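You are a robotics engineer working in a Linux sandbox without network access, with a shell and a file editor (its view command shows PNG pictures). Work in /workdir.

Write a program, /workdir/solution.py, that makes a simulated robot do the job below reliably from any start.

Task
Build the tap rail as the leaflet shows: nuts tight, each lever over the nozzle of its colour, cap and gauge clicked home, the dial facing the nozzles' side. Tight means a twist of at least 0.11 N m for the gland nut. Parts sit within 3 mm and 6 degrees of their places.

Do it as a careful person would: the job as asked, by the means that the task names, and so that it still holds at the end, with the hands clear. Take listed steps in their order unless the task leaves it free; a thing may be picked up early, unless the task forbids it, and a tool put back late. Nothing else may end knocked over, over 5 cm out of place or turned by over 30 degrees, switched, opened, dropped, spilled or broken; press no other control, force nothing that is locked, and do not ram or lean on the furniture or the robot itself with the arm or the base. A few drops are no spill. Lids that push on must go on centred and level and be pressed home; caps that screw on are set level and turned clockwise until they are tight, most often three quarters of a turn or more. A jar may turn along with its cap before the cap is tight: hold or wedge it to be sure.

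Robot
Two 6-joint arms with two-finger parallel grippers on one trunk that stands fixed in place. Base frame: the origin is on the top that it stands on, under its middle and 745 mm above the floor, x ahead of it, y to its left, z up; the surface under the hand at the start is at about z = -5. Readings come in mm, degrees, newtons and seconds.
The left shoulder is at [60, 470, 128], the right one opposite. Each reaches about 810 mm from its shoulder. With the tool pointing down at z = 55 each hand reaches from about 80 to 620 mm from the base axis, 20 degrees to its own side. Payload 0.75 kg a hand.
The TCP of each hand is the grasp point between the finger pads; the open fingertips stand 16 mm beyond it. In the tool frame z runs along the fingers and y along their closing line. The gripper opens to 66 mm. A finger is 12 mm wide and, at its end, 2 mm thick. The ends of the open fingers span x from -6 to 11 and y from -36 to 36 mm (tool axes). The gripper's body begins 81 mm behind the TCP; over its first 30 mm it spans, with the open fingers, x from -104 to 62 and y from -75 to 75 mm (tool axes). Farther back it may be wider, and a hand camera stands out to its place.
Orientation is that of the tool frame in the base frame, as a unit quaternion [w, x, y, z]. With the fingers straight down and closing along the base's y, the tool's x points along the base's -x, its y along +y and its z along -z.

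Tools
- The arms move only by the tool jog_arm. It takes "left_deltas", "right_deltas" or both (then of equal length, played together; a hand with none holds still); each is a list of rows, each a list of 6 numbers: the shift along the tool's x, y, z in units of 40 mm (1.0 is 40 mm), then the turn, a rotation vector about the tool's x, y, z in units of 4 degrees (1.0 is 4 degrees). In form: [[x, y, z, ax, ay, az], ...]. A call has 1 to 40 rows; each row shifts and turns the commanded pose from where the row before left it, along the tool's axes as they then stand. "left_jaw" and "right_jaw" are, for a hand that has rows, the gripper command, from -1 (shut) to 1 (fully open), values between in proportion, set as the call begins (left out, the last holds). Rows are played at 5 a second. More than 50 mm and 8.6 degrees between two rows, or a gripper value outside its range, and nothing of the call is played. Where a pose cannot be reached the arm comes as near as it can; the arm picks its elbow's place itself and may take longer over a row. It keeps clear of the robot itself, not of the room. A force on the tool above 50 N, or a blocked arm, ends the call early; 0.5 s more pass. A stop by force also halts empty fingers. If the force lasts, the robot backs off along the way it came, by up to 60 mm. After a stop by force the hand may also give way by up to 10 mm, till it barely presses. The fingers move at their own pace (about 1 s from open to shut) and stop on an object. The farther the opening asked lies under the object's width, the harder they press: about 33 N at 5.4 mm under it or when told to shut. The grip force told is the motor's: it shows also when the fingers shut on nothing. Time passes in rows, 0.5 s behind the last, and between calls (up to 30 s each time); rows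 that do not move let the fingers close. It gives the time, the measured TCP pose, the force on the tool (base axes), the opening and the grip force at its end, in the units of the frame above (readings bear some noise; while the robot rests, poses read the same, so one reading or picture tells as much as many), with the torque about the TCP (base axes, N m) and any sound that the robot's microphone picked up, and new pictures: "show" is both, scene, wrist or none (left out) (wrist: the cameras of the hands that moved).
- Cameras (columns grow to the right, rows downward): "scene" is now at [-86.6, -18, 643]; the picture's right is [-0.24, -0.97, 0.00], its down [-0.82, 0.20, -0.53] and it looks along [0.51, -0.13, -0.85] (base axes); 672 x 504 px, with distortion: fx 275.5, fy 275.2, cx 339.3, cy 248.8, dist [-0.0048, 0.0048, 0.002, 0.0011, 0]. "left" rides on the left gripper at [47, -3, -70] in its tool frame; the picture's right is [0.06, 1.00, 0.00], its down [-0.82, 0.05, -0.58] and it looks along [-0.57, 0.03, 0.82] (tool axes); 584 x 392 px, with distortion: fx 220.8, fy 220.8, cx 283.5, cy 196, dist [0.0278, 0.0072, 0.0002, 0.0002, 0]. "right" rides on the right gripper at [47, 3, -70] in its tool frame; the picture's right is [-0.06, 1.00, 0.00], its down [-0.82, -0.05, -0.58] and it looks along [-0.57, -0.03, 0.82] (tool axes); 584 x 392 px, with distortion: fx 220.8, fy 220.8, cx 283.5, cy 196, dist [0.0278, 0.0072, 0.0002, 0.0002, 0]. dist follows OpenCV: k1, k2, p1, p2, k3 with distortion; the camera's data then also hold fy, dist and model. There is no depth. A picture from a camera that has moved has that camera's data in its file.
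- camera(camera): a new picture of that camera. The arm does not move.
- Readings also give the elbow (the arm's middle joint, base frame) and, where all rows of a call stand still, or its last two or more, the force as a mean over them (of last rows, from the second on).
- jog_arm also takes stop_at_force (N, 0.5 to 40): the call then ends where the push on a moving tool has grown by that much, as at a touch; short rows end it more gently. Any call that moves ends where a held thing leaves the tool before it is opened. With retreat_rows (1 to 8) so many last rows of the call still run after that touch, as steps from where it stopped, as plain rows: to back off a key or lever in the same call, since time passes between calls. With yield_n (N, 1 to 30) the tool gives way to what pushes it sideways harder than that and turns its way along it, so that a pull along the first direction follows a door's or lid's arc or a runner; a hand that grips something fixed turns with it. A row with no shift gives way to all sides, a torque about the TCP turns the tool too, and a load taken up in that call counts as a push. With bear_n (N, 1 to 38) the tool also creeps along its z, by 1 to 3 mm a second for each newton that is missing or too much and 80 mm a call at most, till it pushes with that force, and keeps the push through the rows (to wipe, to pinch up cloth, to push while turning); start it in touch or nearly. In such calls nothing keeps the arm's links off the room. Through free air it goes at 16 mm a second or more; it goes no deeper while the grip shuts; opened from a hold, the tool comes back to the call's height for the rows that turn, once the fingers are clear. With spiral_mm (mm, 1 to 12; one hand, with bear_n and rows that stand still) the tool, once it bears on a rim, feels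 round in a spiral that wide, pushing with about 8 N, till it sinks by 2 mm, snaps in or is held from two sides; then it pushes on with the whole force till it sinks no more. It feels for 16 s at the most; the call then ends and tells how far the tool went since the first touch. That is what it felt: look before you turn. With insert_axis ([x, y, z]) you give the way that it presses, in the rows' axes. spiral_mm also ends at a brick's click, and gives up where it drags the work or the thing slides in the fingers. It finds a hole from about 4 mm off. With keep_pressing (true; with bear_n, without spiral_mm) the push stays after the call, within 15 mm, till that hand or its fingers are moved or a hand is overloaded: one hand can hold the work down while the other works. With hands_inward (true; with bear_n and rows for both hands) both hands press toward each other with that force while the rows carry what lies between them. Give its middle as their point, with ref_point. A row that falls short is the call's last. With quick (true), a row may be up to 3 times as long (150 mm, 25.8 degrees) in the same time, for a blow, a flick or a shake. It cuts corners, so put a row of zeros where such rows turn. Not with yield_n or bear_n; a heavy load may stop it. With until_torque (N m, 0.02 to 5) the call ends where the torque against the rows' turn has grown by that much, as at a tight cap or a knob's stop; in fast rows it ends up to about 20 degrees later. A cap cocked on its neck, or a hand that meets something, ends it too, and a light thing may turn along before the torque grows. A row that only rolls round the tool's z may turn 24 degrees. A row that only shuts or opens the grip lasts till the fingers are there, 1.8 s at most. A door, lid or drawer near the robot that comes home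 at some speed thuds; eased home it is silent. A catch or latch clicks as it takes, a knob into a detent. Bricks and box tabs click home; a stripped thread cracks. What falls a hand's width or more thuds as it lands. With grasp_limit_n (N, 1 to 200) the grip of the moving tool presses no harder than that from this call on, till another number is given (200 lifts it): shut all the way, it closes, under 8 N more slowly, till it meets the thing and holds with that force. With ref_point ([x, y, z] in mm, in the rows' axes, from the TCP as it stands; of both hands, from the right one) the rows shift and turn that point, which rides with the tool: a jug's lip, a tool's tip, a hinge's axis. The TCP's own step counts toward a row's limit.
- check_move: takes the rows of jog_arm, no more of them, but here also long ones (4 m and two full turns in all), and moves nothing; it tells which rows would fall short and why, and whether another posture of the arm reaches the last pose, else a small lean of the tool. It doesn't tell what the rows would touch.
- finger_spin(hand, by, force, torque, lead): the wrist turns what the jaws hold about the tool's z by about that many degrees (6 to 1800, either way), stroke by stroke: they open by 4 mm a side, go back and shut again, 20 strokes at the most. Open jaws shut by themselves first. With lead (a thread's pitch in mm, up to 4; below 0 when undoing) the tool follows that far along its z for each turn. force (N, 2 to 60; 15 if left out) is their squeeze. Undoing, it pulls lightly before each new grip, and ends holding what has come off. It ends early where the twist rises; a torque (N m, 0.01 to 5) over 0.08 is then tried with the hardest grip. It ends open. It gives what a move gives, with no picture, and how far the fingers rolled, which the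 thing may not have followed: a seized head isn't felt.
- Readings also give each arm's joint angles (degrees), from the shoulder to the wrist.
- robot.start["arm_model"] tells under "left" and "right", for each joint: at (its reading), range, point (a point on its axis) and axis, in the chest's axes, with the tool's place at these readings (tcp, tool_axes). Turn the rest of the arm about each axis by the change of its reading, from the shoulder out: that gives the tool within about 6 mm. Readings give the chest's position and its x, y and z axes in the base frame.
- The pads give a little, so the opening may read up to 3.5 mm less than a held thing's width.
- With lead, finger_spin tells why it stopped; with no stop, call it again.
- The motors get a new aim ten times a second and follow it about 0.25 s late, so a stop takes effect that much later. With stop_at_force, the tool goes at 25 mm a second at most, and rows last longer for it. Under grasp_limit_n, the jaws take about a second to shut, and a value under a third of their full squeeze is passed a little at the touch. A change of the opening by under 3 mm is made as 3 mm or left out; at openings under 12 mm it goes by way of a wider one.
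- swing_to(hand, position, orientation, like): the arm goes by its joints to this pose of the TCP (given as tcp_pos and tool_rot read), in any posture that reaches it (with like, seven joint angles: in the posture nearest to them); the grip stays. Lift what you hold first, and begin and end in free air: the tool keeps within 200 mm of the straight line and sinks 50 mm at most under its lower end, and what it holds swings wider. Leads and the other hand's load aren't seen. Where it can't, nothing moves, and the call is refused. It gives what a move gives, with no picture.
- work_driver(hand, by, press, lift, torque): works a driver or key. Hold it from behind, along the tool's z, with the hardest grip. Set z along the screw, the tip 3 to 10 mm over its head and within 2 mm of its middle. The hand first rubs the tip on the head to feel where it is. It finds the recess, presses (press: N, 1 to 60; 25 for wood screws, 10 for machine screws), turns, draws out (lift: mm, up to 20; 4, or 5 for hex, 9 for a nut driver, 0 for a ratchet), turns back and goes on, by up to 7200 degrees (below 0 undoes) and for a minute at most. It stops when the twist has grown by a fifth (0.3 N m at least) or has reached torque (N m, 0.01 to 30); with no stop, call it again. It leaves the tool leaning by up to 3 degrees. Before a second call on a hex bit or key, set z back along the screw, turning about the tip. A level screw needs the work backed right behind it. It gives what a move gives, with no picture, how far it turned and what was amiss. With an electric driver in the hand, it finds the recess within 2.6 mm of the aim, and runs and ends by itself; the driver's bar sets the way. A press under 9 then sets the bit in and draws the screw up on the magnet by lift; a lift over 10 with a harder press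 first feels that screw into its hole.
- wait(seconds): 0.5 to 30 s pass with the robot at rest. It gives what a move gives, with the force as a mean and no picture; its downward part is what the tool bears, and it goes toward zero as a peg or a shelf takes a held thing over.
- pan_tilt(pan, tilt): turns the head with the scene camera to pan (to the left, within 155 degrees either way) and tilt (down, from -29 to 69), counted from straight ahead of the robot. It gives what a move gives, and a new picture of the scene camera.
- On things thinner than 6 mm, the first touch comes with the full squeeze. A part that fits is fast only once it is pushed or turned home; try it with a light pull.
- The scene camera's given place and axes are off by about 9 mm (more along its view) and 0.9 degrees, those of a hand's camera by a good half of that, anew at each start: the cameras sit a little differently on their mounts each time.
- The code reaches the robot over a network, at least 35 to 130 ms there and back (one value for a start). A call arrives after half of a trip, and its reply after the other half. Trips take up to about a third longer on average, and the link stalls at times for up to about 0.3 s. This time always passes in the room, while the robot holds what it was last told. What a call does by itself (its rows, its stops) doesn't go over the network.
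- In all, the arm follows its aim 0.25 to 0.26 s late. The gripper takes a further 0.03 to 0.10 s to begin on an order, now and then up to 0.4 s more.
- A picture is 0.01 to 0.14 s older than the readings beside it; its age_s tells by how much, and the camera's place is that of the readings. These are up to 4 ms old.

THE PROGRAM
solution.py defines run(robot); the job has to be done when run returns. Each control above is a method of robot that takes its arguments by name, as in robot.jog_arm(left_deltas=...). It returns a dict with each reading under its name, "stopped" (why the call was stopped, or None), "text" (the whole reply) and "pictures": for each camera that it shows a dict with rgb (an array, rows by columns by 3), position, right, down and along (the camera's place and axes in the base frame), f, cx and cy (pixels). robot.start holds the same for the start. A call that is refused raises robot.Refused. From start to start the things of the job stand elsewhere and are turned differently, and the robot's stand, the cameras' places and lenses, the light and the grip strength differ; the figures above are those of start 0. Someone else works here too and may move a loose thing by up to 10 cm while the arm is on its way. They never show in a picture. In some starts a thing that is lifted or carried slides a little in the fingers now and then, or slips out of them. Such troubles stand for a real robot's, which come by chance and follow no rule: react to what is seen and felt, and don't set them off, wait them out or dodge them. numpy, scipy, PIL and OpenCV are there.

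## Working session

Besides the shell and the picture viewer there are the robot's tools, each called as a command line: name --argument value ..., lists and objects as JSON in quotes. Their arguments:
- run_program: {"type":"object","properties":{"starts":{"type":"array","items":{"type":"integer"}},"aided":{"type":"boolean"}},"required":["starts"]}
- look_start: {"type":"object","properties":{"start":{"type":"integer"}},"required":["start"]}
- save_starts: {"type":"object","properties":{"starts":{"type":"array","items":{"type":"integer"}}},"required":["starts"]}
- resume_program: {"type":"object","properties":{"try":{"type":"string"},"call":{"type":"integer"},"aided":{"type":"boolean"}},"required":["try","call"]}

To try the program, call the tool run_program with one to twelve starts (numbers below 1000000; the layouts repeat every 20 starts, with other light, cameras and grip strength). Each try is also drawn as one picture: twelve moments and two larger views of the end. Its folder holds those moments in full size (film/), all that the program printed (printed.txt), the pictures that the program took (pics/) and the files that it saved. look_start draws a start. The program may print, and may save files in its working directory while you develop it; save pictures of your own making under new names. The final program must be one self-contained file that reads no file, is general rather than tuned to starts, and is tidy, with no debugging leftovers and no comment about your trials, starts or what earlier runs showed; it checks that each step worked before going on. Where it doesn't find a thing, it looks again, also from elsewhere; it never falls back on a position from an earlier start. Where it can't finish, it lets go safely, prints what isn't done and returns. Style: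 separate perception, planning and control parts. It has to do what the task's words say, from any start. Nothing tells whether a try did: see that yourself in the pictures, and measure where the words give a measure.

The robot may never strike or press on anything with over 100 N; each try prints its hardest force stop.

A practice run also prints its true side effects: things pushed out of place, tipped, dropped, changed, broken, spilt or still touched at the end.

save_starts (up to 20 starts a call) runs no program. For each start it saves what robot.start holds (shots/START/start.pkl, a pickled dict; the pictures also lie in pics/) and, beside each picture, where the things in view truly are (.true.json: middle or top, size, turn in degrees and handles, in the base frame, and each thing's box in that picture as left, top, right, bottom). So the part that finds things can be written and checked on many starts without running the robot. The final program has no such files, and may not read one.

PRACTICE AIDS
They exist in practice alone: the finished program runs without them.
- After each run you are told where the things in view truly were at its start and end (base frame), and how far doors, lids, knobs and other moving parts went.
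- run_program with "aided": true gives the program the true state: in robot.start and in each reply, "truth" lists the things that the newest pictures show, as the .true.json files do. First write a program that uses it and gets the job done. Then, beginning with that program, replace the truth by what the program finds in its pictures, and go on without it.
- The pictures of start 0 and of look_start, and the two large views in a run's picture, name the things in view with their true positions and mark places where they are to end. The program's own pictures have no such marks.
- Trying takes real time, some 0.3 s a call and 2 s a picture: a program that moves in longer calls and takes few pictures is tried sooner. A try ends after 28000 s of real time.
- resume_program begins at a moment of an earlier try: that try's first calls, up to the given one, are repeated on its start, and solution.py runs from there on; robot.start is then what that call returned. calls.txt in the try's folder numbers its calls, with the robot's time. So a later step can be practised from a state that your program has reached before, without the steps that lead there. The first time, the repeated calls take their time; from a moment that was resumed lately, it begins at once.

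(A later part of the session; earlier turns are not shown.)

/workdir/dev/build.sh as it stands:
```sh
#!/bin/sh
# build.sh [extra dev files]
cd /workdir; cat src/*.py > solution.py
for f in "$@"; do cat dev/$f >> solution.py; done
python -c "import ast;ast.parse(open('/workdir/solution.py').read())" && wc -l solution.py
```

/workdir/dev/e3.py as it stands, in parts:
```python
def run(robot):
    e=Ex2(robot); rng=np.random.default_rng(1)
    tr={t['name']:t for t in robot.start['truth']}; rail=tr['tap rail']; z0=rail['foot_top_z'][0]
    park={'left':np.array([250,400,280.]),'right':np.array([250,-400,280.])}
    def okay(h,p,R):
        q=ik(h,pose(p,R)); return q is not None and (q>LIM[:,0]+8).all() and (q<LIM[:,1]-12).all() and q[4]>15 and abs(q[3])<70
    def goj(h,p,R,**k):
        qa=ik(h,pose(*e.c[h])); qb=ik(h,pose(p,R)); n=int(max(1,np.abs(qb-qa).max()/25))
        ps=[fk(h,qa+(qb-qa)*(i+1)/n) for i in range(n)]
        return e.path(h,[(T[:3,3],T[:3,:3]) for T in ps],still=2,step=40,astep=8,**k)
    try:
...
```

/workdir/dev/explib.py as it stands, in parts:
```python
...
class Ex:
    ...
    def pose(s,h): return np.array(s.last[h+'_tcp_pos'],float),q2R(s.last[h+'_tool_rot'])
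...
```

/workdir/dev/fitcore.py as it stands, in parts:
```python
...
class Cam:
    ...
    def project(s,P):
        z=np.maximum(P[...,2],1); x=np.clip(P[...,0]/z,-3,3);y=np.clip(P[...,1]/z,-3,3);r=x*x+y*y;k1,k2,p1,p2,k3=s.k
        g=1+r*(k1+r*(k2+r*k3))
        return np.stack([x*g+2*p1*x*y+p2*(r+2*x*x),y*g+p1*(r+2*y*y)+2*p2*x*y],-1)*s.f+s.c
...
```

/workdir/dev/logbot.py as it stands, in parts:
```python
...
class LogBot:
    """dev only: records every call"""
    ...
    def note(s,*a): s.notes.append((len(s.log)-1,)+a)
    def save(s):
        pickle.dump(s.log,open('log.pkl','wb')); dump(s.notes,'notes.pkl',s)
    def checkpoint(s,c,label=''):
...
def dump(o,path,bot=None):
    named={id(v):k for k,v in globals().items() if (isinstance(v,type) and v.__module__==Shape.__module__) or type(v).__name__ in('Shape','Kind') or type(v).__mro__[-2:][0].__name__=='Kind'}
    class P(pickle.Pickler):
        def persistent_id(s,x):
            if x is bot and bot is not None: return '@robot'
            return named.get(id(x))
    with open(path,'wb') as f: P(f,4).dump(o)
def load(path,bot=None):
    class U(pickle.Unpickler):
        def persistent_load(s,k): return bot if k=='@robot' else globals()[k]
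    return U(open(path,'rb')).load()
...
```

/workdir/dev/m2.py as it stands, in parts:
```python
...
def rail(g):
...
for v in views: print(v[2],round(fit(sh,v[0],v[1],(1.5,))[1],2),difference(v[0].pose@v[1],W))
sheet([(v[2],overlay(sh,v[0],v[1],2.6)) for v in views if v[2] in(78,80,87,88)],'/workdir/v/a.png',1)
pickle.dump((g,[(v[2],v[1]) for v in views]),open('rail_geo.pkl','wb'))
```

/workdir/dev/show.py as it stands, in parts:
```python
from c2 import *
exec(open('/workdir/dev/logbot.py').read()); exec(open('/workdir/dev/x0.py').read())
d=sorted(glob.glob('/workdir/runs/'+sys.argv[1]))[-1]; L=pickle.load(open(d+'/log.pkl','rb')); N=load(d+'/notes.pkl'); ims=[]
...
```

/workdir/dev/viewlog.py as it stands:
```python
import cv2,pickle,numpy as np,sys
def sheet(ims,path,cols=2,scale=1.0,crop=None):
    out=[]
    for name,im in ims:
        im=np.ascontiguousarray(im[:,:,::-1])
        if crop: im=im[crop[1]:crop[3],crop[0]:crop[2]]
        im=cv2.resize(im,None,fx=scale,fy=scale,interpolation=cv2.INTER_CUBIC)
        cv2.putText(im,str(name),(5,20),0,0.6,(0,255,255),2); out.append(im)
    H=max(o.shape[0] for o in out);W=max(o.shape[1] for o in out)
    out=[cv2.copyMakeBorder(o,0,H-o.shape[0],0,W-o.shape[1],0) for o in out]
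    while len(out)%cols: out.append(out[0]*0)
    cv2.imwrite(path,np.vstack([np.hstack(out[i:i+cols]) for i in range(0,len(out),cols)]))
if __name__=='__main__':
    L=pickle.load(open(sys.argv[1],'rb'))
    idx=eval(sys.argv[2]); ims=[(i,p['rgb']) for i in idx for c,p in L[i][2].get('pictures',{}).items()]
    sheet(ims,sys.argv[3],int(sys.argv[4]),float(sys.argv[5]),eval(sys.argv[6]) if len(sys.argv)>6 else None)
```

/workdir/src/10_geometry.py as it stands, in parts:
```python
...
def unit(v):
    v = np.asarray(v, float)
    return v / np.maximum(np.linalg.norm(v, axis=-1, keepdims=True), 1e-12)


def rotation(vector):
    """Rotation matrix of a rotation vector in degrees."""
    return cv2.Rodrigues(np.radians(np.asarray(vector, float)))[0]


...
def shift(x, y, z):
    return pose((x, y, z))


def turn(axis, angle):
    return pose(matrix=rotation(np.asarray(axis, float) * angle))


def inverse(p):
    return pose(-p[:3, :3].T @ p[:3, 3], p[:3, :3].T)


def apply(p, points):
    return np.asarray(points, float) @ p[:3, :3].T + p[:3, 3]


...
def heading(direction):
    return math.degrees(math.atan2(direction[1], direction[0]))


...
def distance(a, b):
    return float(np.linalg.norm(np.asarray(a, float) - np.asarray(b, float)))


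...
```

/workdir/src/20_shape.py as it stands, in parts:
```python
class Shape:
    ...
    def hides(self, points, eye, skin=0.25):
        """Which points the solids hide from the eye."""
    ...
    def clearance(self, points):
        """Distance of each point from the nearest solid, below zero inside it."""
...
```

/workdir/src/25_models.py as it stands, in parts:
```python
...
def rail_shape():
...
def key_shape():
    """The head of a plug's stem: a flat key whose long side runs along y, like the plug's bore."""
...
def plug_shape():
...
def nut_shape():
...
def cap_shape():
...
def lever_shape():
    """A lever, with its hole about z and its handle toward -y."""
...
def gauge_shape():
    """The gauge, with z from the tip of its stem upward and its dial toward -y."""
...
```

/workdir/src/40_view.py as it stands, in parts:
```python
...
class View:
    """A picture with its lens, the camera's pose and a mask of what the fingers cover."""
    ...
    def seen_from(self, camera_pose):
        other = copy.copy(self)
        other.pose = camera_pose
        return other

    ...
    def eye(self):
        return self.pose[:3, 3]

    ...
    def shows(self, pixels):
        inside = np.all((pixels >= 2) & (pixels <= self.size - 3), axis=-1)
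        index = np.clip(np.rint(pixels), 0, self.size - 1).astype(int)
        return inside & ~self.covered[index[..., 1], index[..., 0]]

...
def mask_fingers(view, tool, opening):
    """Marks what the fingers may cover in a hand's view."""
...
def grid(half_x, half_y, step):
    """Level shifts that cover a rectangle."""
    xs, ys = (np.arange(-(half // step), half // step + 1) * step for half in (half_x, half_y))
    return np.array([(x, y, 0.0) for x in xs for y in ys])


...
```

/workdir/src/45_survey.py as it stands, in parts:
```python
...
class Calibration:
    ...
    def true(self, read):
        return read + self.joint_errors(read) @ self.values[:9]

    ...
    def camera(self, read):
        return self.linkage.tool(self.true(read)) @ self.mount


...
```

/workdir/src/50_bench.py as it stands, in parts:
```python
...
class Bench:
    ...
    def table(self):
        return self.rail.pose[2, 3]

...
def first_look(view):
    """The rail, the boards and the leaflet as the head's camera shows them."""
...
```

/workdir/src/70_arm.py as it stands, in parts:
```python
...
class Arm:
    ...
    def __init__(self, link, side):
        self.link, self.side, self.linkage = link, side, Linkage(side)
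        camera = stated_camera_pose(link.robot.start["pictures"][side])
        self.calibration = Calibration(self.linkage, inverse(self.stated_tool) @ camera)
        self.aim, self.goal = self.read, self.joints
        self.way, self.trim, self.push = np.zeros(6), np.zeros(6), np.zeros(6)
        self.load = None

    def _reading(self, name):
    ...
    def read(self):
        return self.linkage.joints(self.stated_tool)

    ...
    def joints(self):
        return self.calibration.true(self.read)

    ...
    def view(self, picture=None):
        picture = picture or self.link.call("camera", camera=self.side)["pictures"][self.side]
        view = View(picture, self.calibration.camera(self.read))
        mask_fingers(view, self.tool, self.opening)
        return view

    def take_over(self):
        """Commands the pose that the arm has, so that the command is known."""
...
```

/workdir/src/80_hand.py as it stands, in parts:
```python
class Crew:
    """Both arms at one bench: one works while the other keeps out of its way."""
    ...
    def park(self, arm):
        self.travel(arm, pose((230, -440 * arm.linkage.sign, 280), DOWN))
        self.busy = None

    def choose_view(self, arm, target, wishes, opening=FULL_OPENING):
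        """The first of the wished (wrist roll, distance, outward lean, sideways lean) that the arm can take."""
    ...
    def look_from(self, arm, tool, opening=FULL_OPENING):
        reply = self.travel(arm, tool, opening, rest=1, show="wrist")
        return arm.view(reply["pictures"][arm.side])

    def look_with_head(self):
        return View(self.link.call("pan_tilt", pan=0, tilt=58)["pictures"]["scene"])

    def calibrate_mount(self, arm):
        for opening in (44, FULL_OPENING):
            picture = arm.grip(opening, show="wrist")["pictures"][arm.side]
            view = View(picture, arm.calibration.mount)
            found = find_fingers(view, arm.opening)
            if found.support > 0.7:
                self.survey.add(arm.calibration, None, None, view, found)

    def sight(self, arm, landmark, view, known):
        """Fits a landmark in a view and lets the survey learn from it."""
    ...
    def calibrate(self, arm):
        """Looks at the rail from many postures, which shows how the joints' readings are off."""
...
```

```bash
cd /workdir; cat > src/27_kinds.py <<'E'


# Where a part can be pinched: a closing line of None is any line across its axis. The depths say
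# how far the fingertips may reach beyond the point, the best first. A rough hold only serves to
# carry the part to another place on the table.
Hold = collections.namedtuple("Hold", "point closing width depths rough", defaults=[False])


class Kind:
    """A sort of part.

    tint is its colour against the table's, rests are the turns in which it lies on a level floor,
    the most useful first, leans are turns in which it may lean on something, and twins are the
    poses in which it is the same as before.
    """

    def __init__(self, name, shape, tint, rests, leans, twins, holds):
        self.name, self.shape, self.tint, self.twins, self.holds = name, shape, np.array(tint), twins, holds
        self.rests, self.leans = ([pose(matrix=rotation(v)) for v in turns] for turns in (rests, leans))
        self.round = holds[0].closing is None
        self.middle = (shape.points.min(0) + shape.points.max(0)) / 2
        self.radius = np.linalg.norm(shape.points - self.middle, axis=1).max()

    def standing(self, attitude, spot):
        """The pose with that attitude whose middle is over spot and whose lowest point is level with it."""
        turned = pose(matrix=attitude[:3, :3])
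        return pose(spot - np.r_[apply(turned, self.middle)[:2], apply(turned, self.shape.points)[:, 2].min()]) @ turned


def yaws(step):
    return [turn(Z, angle) for angle in range(0, 360, step)]


def lever_kind(colour, tint):
    holds = [Hold((0, 0, 7), X, 19.9, (5.5, 3.5, 2)), Hold((0, -29, 7), X, 12.6, (5.5, 3), True),
             Hold((0, -14, 7), Z, 14, (6, 3), True), Hold((0, -18, 7), Y, 55.6, (4, 2), True)]
    return Kind(f"{colour} lever", lever_shape(), tint, [(0, 0, 0), (4, 90, 4)],
                [(18, 0, 0), (-18, 0, 0), (0, 35, 0), (0, -35, 0)], [np.eye(4), shift(0, 0, 14) @ turn(Y, 180)], holds)


RAIL, KEY = rail_shape(), key_shape()
PLUG = Kind("taper plug", plug_shape(), (0, 0), [(0, 0, 0), (86.5, 0, 0)], [(62, 0, 0), (105, 0, 0)], yaws(180),
            [Hold((0, 0, 36), None, 12, (9, 7, 5, 3.5)), Hold((0, 0, 18), None, 20, (7, 4), True)])
NUT = Kind("gland nut", nut_shape(), (0, 0), [(0, 0, 0), (90, 0, 0), (180, 0, 0)], [(27, 0, 0), (55, 0, 0)], yaws(15),
           [Hold((0, 0, 7), None, 36, (5.5, 3.5, 2))])
CAP = Kind("blanking cap", cap_shape(), (0, 0), [(0, 0, 0), (90, 0, 0), (180, 0, 0)], [(35, 0, 0)], yaws(15),
           [Hold((0, 0, 9), None, 22.2, (6, 4, 2.5))])
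GAUGE = Kind("pressure gauge", gauge_shape(), (0, 0), [(90, 0, 0), (-90, 0, 0)],
             [(72, 0, 0), (108, 0, 0), (88, 16, -16), (88, -16, 16)], [np.eye(4)],
             [Hold((0, 0, 51.5), X, 48.5, (7, 5, 3)), Hold((0, 0, 60), Y, 22, (9,))])
LEVERS = [lever_kind("red", (0, 0)), lever_kind("yellow", (0, 0)), lever_kind("blue", (0, 0))]


class Part:
    """A part, with its pose on the bench, or its grasp (its pose in the tool's frame) while it is held."""

    def __init__(self, kind, place):
        self.kind, self.shape, self.pose = kind, kind.shape, place
        self.grasp, self.hold = None, None

    @property
    def middle(self):
        return apply(self.pose, self.kind.middle)
E
sed -i '/^RAIL = rail_shape()$/,+2d' src/50_bench.py; head -5 src/50_bench.py
sed -i 's/yaws/headings/g' src/50_bench.py src/80_hand.py
python - <<'E'
s=open('/workdir/src/80_hand.py').read()
s+='''
    def scan(self, arm, middle, half_size):
        """Views that between them show each spot of a square of the table twice, as far as the arm can."""
        obstacles, spots = self.bench.obstacles(), middle + grid(half_size, half_size, 30)
        spots = spots[obstacles.clearance(spots + 60 * Z) > 0]
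        sights = []
        for target, roll in itertools.product(middle + grid(half_size, half_size, 70), (-90, 0, 90)):
            tool = self.choose_view(arm, target, [(roll, 270, out, 0) for out in (0, 12, -12, 24)])
            if tool is not None:
                view = arm.last_view.seen_from(tool @ arm.calibration.mount)
                clear = np.all([view.shows(view.project(spots + 25 * way)) for way in (X, -X, Y, -Y)], axis=0)
                sharp = np.clip((420 - np.linalg.norm(spots - view.eye, axis=1)) / 100, 0, 1)
                sights.append((tool, sharp * clear * ~obstacles.hides(spots, view.eye)))
        need, chosen = np.full(len(spots), 1.6), []
        while sights:
            tool, shown = sights.pop(np.argmax([np.minimum(need, shown).sum() for _, shown in sights]))
            if np.minimum(need, shown).mean() < 0.04:
                break
            need = (need - shown).clip(0)
            chosen.append(tool)
        return [self.look_from(arm, tool) for tool in sorted(chosen, key=lambda tool: arm.linkage.joints(tool)[5])]
'''
open('/workdir/src/80_hand.py','w').write(s)
s=open('/workdir/src/70_arm.py').read()
s=s.replace('''        view = View(picture, self.calibration.camera(self.read))
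        mask_fingers(view, self.tool, self.opening)
        return view
''','''        self.last_view = View(picture, self.calibration.camera(self.read))
        mask_fingers(self.last_view, self.tool, self.opening)
        return self.last_view
''').replace("self.load = None\n","self.load, self.last_view = None, None\n")
open('/workdir/src/70_arm.py','w').write(s)
s=open('/workdir/dev/logbot.py').read()
s=s.replace('''        pickle.dump(s.log,open('log.pkl','wb')); dump''','''        pickle.dump([(n,k,{**r,'pictures':{c:{**p,'rgb':cv2.imencode('.png',np.asarray(p['rgb']))[1]} for c,p in r.get('pictures',{}).items()}}) for n,k,r in s.log],open('log.pkl','wb')); dump''')
open('/workdir/dev/logbot.py','w').write(s)
E
cat > dev/e7.py <<'E'
def run(robot):
    b=LogBot(robot); c=Crew(b); tr=robot.start['truth']; rng=np.random.default_rng(int(robot.start['left_tcp_pos'][0]*10))
    try:
        for arm in c.arms.values(): arm.take_over(); c.park(arm)
        c.head=c.look_with_head(); b.note('head'); tr=b.log[-1][2]['truth']; c.bench=first_look(c.head)
        for side in('right','left'):
            arm=c.arms[side]; c.calibrate_mount(arm); k=c.calibrate(arm)
            board=c.bench.boards[side]; mid=apply(board.pose,(0,0,10)); out=unit((mid-arm.linkage.shoulder)*[1,1,0]); tan=np.cross(Z,out); n=0
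            for roll,d in((-90,-60*tan),(0,0*out),(90,60*tan)):
                tool=c.choose_view(arm,mid+d,[(roll,270,o,0) for o in(0,8,-8,16,-16,24,-24)])
                if tool is None: print('no view'); continue
                v=c.look_from(arm,tool); b.note('board',side); n+=c.sight(arm,board,v,n>=1)
            n0=len(b.log); t0=time.process_time(); vs=c.scan(arm,mid+10*Z,215)
            for i in range(n0,len(b.log)):
                if b.log[i][2].get('pictures'): b.notes.append((i,'over',side))
            print(side,k,n,len(vs),round(time.process_time()-t0,1),arm.calibration.values)
            for t in tr:
                if 'rail' in t['name'] or ('lever' in t['name'] or 'gauge' in t['name'])!=(side=='right'): continue
                r0=np.clip(arm.goal[5],-100,100)
                for roll,o,s in((r0,0,0),(r0+(60 if r0<0 else -60),25,0))[:1+(t['tilt']!=0)]:
                    tool=c.choose_view(arm,np.array(t['centre'],float),[(roll+dr,aw,o*k+oo,s) for aw in(155,185,210) for oo in(0,15,-15) for k in(1,-1) for dr in(0,40,-40,80,-80)])
                    if tool is None: print('no view',t['name']); continue
                    c.look_from(arm,tool); b.note('close',side,t)
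        c.park(c.busy)
    finally:
        if c.bench: pickle.dump(dict(cal={h:(a.calibration.values,a.calibration.stated_mount) for h,a in c.arms.items()},rail=c.bench.rail.pose,boards={h:m.pose for h,m in c.bench.boards.items()},leaflet=c.bench.leaflet.pose,truth=tr),open('state.pkl','wb'))
        b.save()
E
sh dev/build.sh logbot.py e7.py
```

```text
def find_large(shape, edges, middle, half_size, yaws):
    """Fits of a large thing anywhere in a rectangle of the table, the best first."""
    places = [pose((*middle, 0), rotation(Z * yaw)) for yaw in yaws]
1295 solution.py
```

run_program --starts '[1,2,4,6]' --aided true

```text
start 1: the program ran to its end; ended at 171 s after 61 calls; force stops 0; side effects: none; picture: runs/020_start1/film.png
truly, at the start (base frame, mm): tap rail middle [272.0, -47.0, 27.0], turned -19.0 degrees; taper plug middle [352.0, 256.0, 37.0], turned 84.0 degrees; red tap lever middle [466.0, -436.0, 17.0], turned -90.0 degrees; taper plug middle [409.0, 171.0, 37.0], turned -136.0 degrees; yellow tap lever middle [221.0, -253.0, 9.0], turned -97.0 degrees; taper plug middle [366.0, 177.0, 37.0], turned -51.0 degrees; blue tap lever middle [393.0, -270.0, 17.0], turned -59.0 degrees; gland nut middle [272.0, 319.0, 14.0], turned 13.0 degrees; gland nut middle [390.0, 318.0, 17.0], turned 46.0 degrees; gland nut middle [248.0, 117.0, 17.0], turned 10.0 degrees; blanking cap middle [153.0, 225.0, 10.0], turned 27.0 degrees; pressure gauge middle [326.0, -438.0, 21.0], turned 129.0 degrees; tap rail parts board middle [363.0, -351.0, 12.0], turned -90.0 degrees; tap rail parts board middle [311.0, 215.0, 13.0], turned -87.0 degrees; tap rail leaflet middle [585.0, -80.0, 132.0], turned -86.0 degrees
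truly, at the end (base frame, mm): tap rail middle [272.0, -47.0, 27.0], turned -19.0 degrees; taper plug middle [352.0, 256.0, 37.0], turned 84.0 degrees; red tap lever middle [466.0, -436.0, 17.0], turned -90.0 degrees; taper plug middle [409.0, 171.0, 37.0], turned -136.0 degrees; yellow tap lever middle [221.0, -253.0, 9.0], turned -97.0 degrees; taper plug middle [366.0, 177.0, 37.0], turned -51.0 degrees; blue tap lever middle [393.0, -270.0, 17.0], turned -59.0 degrees; gland nut middle [272.0, 319.0, 14.0], turned 13.0 degrees; gland nut middle [390.0, 318.0, 17.0], turned 46.0 degrees; gland nut middle [248.0, 117.0, 17.0], turned 10.0 degrees; blanking cap middle [153.0, 225.0, 10.0], turned 27.0 degrees; pressure gauge middle [326.0, -438.0, 21.0], turned 129.0 degrees; tap rail parts board middle [363.0, -351.0, 12.0], turned -90.0 degrees; tap rail parts board middle [311.0, 215.0, 13.0], turned -87.0 degrees
right 8 3 7 0.3 [ 0.35  0.47  0.44  0.2   0.95  2.29 -0.25 -0.57  0.45  0.88  3.71 -2.91 -0.32  0.22 -0.17]
left 8 3 7 0.3 [-0.82  0.99 -2.13  2.49  1.16 -2.66  0.05  1.7   0.6   4.1   2.92  2.17 -0.07  0.03 -0.77]

start 2: the program crashed; ended at 59 s after 20 calls; force stops 0; side effects: none; picture: runs/020_start2/film.png
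truly, at the start (base frame, mm): tap rail middle [259.0, 62.0, 20.0], turned -159.0 degrees; taper plug middle [288.0, 366.0, 30.0], turned 28.0 degrees; red tap lever middle [260.0, -111.0, 10.0], turned -86.0 degrees; taper plug middle [404.0, 308.0, 30.0], turned 142.0 degrees; yellow tap lever middle [306.0, -293.0, 10.0], turned -116.0 degrees; taper plug middle [208.0, 298.0, 30.0], turned -5.0 degrees; blue tap lever middle [349.0, -214.0, 7.0], turned 99.0 degrees; gland nut middle [328.0, 458.0, 6.0], turned 176.0 degrees; gland nut middle [258.0, 465.0, 7.0], turned 155.0 degrees; gland nut middle [285.0, 313.0, 10.0], turned -32.0 degrees; blanking cap middle [240.0, 387.0, 13.0], turned 75.0 degrees; pressure gauge middle [271.0, -179.0, 14.0], turned 150.0 degrees; tap rail leaflet middle [528.0, 38.0, 125.0], turned -97.0 degrees; tap rail parts board middle [228.0, -204.0, 5.0], turned -97.0 degrees; tap rail parts board middle [299.0, 351.0, 6.0], turned -97.0 degrees
truly, at the end (base frame, mm): tap rail middle [259.0, 62.0, 20.0], turned -159.0 degrees; taper plug middle [288.0, 366.0, 30.0], turned 28.0 degrees; red tap lever middle [260.0, -111.0, 10.0], turned -86.0 degrees; taper plug middle [404.0, 308.0, 30.0], turned 142.0 degrees; yellow tap lever middle [306.0, -293.0, 10.0], turned -116.0 degrees; taper plug middle [208.0, 298.0, 30.0], turned -5.0 degrees; blue tap lever middle [349.0, -214.0, 7.0], turned 99.0 degrees; gland nut middle [328.0, 458.0, 6.0], turned 176.0 degrees; gland nut middle [258.0, 465.0, 7.0], turned 155.0 degrees; gland nut middle [285.0, 313.0, 10.0], turned -32.0 degrees; blanking cap middle [240.0, 387.0, 13.0], turned 75.0 degrees; pressure gauge middle [271.0, -179.0, 14.0], turned 150.0 degrees; tap rail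 parts board middle [228.0, -204.0, 5.0], turned -97.0 degrees; tap rail parts board middle [299.0, 351.0, 6.0], turned -97.0 degrees
Traceback (most recent call last):
  File "solution.py", line 1281, in run
    n0=len(b.log); t0=time.process_time(); vs=c.scan(arm,mid+10*Z,215)
                                              ~~~~~~^^^^^^^^^^^^^^^^^^
  File "solution.py", line 1235, in scan
    return [self.look_from(arm, tool) for tool in sorted(chosen, key=lambda tool: arm.linkage.joints(tool)[5])]
            ~~~~~~~~~~~~~~^^^^^^^^^^^
  File "solution.py", line 1178, in look_from
    reply = self.travel(arm, tool, opening, rest=1, show="wrist")
  File "solution.py", line 1160, in travel
    return arm.follow(path, opening=opening, **options)
           ~~~~~~~~~~^^^^^^^^^^^^^^^^^^^^^^^^^^^^^^^^^^
  File "solution.py", line 1107, in follow
    return self._play(rows + [[0.0] * 6] * rest, **options)
           ~~~~~~~~~~^^^^^^^^^^^^^^^^^^^^^^^^^^^^^^^^^^^^^^
  File "solution.py", line 1085, in _play
    raise Setback(f"the {self.side} arm was stopped: {reply['stopped'] or 'out of reach'}")
<run_path>.Setback: the right arm was stopped: stopped in row 11 (right hand): the arm was blocked (upper arm on something outside); the commanded pose is now the measured one

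start 4: the program ran to its end; ended at 171 s after 64 calls; force stops 0; side effects: none; picture: runs/020_start4/film.png
truly, at the start (base frame, mm): tap rail middle [286.0, 79.0, 19.0], turned 32.0 degrees; taper plug middle [363.0, 402.0, 29.0], turned -54.0 degrees; red tap lever middle [204.0, -349.0, 1.0], turned -19.0 degrees; taper plug middle [322.0, 313.0, 29.0], turned -120.0 degrees; yellow tap lever middle [189.0, -204.0, 9.0], turned 70.0 degrees; taper plug middle [144.0, 305.0, 2.0], turned -93.0 degrees; blue tap lever middle [307.0, -168.0, 9.0], turned -60.0 degrees; gland nut middle [299.0, 425.0, 6.0], turned -37.0 degrees; gland nut middle [406.0, 230.0, 5.0], turned 23.0 degrees; gland nut middle [237.0, 270.0, 9.0], turned 126.0 degrees; blanking cap middle [227.0, 417.0, 12.0], turned 135.0 degrees; pressure gauge middle [321.0, -336.0, 13.0], turned -155.0 degrees; tap rail leaflet middle [534.0, 5.0, 125.0], turned -97.0 degrees; tap rail parts board middle [236.0, -232.0, 4.0], turned -102.0 degrees; tap rail parts board middle [297.0, 318.0, 5.0], turned -97.0 degrees
truly, at the end (base frame, mm): tap rail middle [286.0, 79.0, 19.0], turned 32.0 degrees; taper plug middle [363.0, 402.0, 29.0], turned -54.0 degrees; red tap lever middle [204.0, -349.0, 1.0], turned -19.0 degrees; taper plug middle [322.0, 313.0, 29.0], turned -120.0 degrees; yellow tap lever middle [189.0, -204.0, 9.0], turned 70.0 degrees; taper plug middle [144.0, 305.0, 2.0], turned -93.0 degrees; blue tap lever middle [307.0, -168.0, 9.0], turned -60.0 degrees; gland nut middle [299.0, 425.0, 6.0], turned -37.0 degrees; gland nut middle [406.0, 230.0, 5.0], turned 23.0 degrees; gland nut middle [237.0, 270.0, 9.0], turned 126.0 degrees; blanking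 cap middle [227.0, 417.0, 12.0], turned 135.0 degrees; pressure gauge middle [321.0, -336.0, 13.0], turned -155.0 degrees; tap rail parts board middle [297.0, 318.0, 5.0], turned -97.0 degrees; tap rail parts board middle [236.0, -232.0, 4.0], turned -102.0 degrees
right 8 3 8 0.4 [-0.91  0.6  -1.08  2.25  0.37 -2.86 -0.27  0.62  0.38 -1.65 -3.88 -4.67 -0.77 -0.33 -0.16]
left 8 3 7 0.4 [ 0.59  0.54 -0.25 -0.15  0.71 -1.35  0.37 -0.39  0.36  3.84  4.08 -7.27  0.04 -0.14 -0.06]

start 6: the program ran to its end; ended at 181 s after 64 calls; force stops 0; side effects: none; picture: runs/020_start6/film.png
truly, at the start (base frame, mm): tap rail middle [282.0, -24.0, 18.0], turned -33.0 degrees; taper plug middle [489.0, 217.0, 12.0], turned -65.0 degrees; red tap lever middle [403.0, -392.0, 8.0], turned -129.0 degrees; taper plug middle [296.0, 257.0, 29.0], turned 141.0 degrees; yellow tap lever middle [253.0, -396.0, 8.0], turned -109.0 degrees; taper plug middle [244.0, 168.0, 29.0], turned 62.0 degrees; blue tap lever middle [264.0, -294.0, 8.0], turned -170.0 degrees; gland nut middle [345.0, 364.0, 6.0], turned -120.0 degrees; gland nut middle [418.0, 149.0, 7.0], turned -129.0 degrees; gland nut middle [354.0, 130.0, -2.0], turned -64.0 degrees; blanking cap middle [264.0, 332.0, 12.0], turned 164.0 degrees; pressure gauge middle [338.0, -220.0, 12.0], turned -57.0 degrees; tap rail parts board middle [353.0, 258.0, 4.0], turned -93.0 degrees; tap rail parts board middle [319.0, -301.0, 4.0], turned -93.0 degrees; tap rail leaflet middle [600.0, 9.0, 124.0], turned -89.0 degrees
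truly, at the end (base frame, mm): tap rail middle [282.0, -24.0, 18.0], turned -33.0 degrees; taper plug middle [489.0, 217.0, 12.0], turned -65.0 degrees; red tap lever middle [403.0, -392.0, 8.0], turned -129.0 degrees; taper plug middle [296.0, 257.0, 29.0], turned 141.0 degrees; yellow tap lever middle [253.0, -396.0, 8.0], turned -109.0 degrees; taper plug middle [244.0, 168.0, 29.0], turned 62.0 degrees; blue tap lever middle [264.0, -294.0, 8.0], turned -170.0 degrees; gland nut middle [345.0, 364.0, 6.0], turned -120.0 degrees; gland nut middle [418.0, 149.0, 7.0], turned -129.0 degrees; gland nut middle [354.0, 130.0, -2.0], turned -64.0 degrees; blanking cap middle [264.0, 332.0, 12.0], turned 164.0 degrees; pressure gauge middle [338.0, -220.0, 12.0], turned -57.0 degrees; tap rail parts board middle [319.0, -301.0, 4.0], turned -93.0 degrees; tap rail parts board middle [353.0, 258.0, 4.0], turned -93.0 degrees
right 8 3 8 0.4 [  0.73   1.01  -1.38  -2.64   1.61   0.38  -0.8    0.4    0.39 -12.79  -3.23  12.22  -0.5   -0.09   0.07]
left 8 3 8 0.4 [ 0.36 -0.03 -0.89 -0.55  0.7   0.9   0.5   0.9   0.56  3.31 -2.02 -0.6   0.25  0.12 -0.59]
```

```bash
cd /workdir/dev; cat > t.py <<'E'
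from c2 import *
for s in (2,1,4,6):
  L=pickle.load(open(f'/workdir/runs/020_start{s}/log.pkl','rb'))
  if s==2:
    for n,k,r in L[-4:]: print(r['right_joint angles'],r['right_elbow'],r['right_tcp_pos'],r['right_ft_force'])
  for h in('left','right'): print(s,h,min((r[h+'_elbow'],r[h+'_joint angles']) for n,k,r in L))
E
python t.py
```

```text
[59.2, -11.3, 0.0, 105.8, -0.6, 85.8, 2.5] [60.1, -469.8, 433.8] [214.1, -215.2, 210.3] [2.8, 4.4, 1.4]
[74.0, -5.8, 0.0, 100.3, -0.5, 86.2, 96.7] [68.1, -441.7, 433.0] [151.7, -157.9, 209.6] [-1.4, -4.5, -3.2]
[55.7, -6.7, 0.0, 99.0, -0.7, 87.9, -91.5] [74.0, -450.1, 433.3] [244.4, -204.3, 221.3] [0.9, 1.3, -2.8]
[73.3, -38.5, 0.0, 125.9, -0.6, 94.4, -15.7] [19.9, -604.1, 400.0] [106.0, -324.0, 213.8] [0.0, -0.2, -2.5]
2 left ([-56.9, 491.1, 410.0], [10.1, -34.1, 0.0, 110.5, 0.1, 103.5, 9.9])
2 right ([-58.1, -490.0, 410.0], [9.8, -34.2, 0.0, 110.7, 0.1, 103.6, 9.7])
1 left ([-115.9, 521.9, 372.2], [16.3, -48.2, 0.0, 130.2, 2.2, 96.7, -3.9])
1 right ([-75.2, -506.0, 400.0], [15.1, -38.4, 0.0, 127.0, 0.0, 90.1, -4.9])
4 left ([-82.1, 594.0, 369.1], [41.1, -49.3, 0.0, 132.9, -0.3, 95.7, -1.4])
4 right ([-59.1, -492.9, 409.0], [10.9, -34.7, 0.0, 111.5, -2.3, 103.0, 13.1])
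6 left ([-59.0, 492.1, 409.0], [10.5, -34.5, 0.0, 111.1, -0.5, 102.7, 11.0])
6 right ([-62.9, -489.9, 408.0], [9.5, -35.2, 0.0, 111.5, 2.6, 102.0, 9.6])
```

View /workdir/runs/020_start2/film.png

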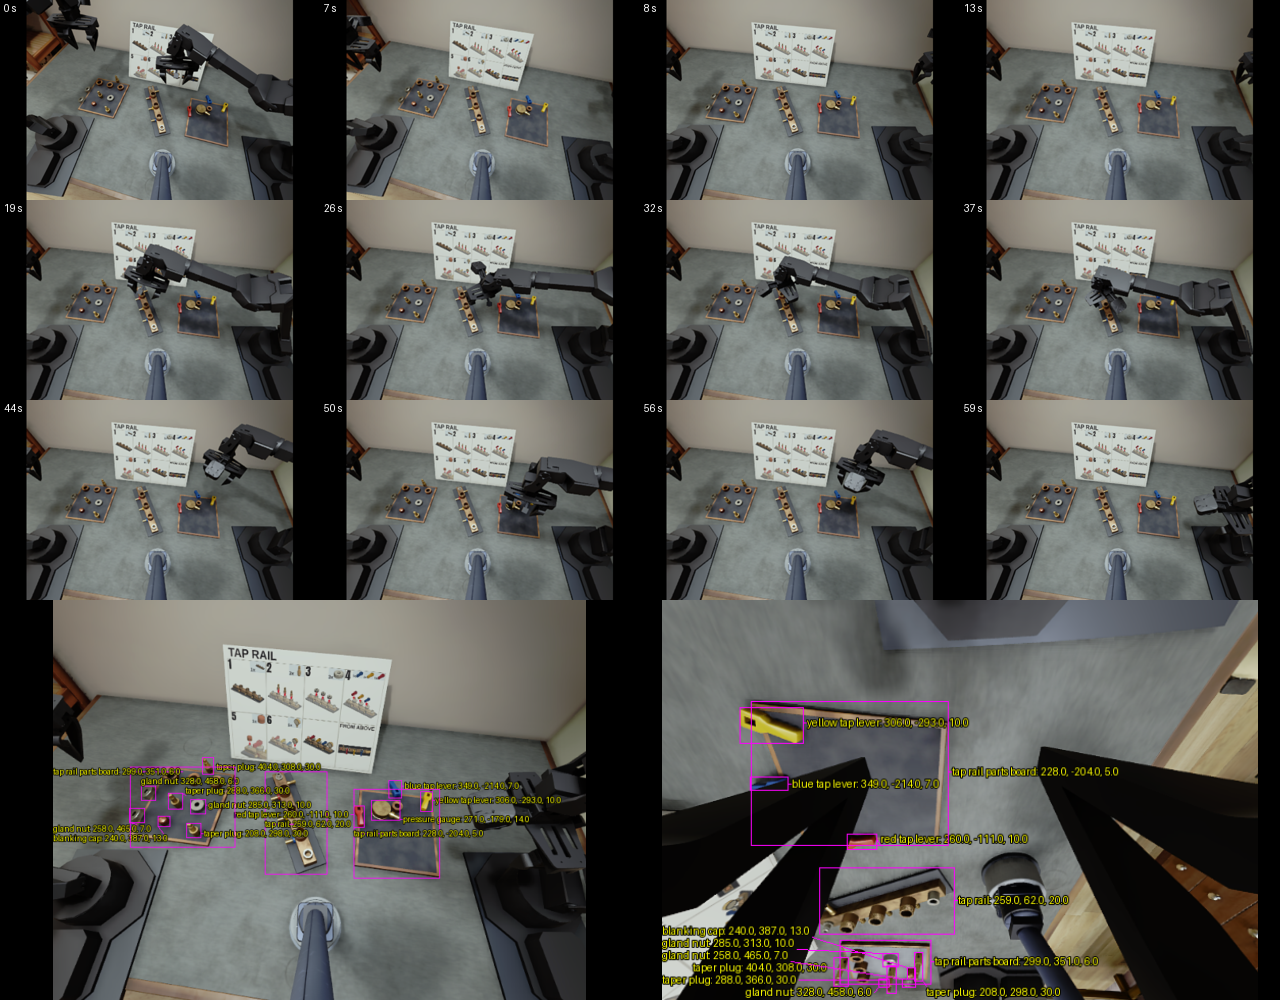

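```bash
cd /workdir/dev; cat > t.py <<'E'
from c2 import *
ims=[]
for s in range(20):
    st=pickle.load(open(f'/workdir/shots/{s}/start.pkl','rb')); tr=json.load(open(f'/workdir/shots/{s}/pics/000_scene.true.json'))['things']
    B=sorted([t for t in tr if 'board' in t['name']],key=lambda t:t['centre'][1]); Lf=[t for t in tr if 'leaf' in t['name']][0]
    mid=np.mean([b['centre'] for b in B],0); mid[2]=B[0]['foot_top_z'][0]; y1=np.mean([t['yaw'] for t in B+[Lf]])+90; y2=heading(np.subtract(B[1]['centre'],B[0]['centre']))-90
    F=pose(mid,rotation(Z*y2)); print(s,round(y1),round(y2),Lf['yaw']+90,apply(inverse(F),Lf['centre']).round(),round(distance(B[0]['centre'],B[1]['centre'])),apply(inverse(F),(0,0,0)).round())
    v=View(st['pictures']['scene']); xs,ys=np.meshgrid(np.arange(650,-450,-4.),np.arange(950,-950,-4.),indexing='ij'); P=apply(F,np.stack([xs,ys,0*xs],-1)); uv=v.project(P)
    im=cv2.remap(v.rgb,uv.astype(np.float32),None,cv2.INTER_LINEAR); im=(255*(im/255.)**.7).astype(np.uint8)
    for y in(-690,690): im[:,int((950-y)/4)]=(255,0,0)
    im[int((650-350)/4)]=(255,0,0); ims.append((s,im))
sheet(ims,'/workdir/v/a.png',4,.85)
E
python t.py
```

```text
0 6 1 3.0 [261.  -7. 132.] 568 [-265.   70.    5.]
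1 2 5 4.0 [246. -35. 132.] 568 [-329.   99.    0.]
2 -7 -7 -7.0 [267.  -2. 132.] 560 [-252. -106.    7.]
3 9 8 10.0 [269. -48. 133.] 561 [-341.  -31.    1.]
4 -9 -6 -7.0 [270.  -8. 133.] 553 [-260.  -72.    8.]
5 -13 -14 -13.0 [268. -11. 132.] 579 [-288. -157.    3.]
6 -2 -3 1.0 [262.  46. 133.] 560 [-337.    1.    9.]
7 1 -1 5.0 [253.  10. 132.] 560 [-326.   53.    4.]
8 5 5 5.0 [271. -38. 133.] 560 [-360.  -18.    1.]
9 6 6 8.0 [268. -81. 133.] 548 [-343.   -9.   10.]
10 7 8 4.0 [263.  42. 133.] 556 [-262.   66.    5.]
11 -11 -9 -8.0 [267. -73. 132.] 565 [-283.  -30.    0.]
12 3 0 -1.0 [263.  30. 133.] 573 [-290.  105.    3.]
13 13 15 16.0 [260. -24. 132.] 546 [-284.   93.    7.]
14 8 8 9.0 [253.  34. 133.] 560 [-279.   57.    5.]
15 11 12 14.0 [263.   0. 133.] 571 [-308.   81.    9.]
16 -1 0 -2.0 [261.  49. 133.] 560 [-275.  -26.    3.]
17 4 5 4.0 [261.   8. 132.] 565 [-269.   50.    9.]
18 -7 -8 -6.0 [251.  55. 133.] 560 [-266.  -39.    3.]
19 9 8 12.0 [259. -86. 132.] 580 [-351.   49.    7.]
```

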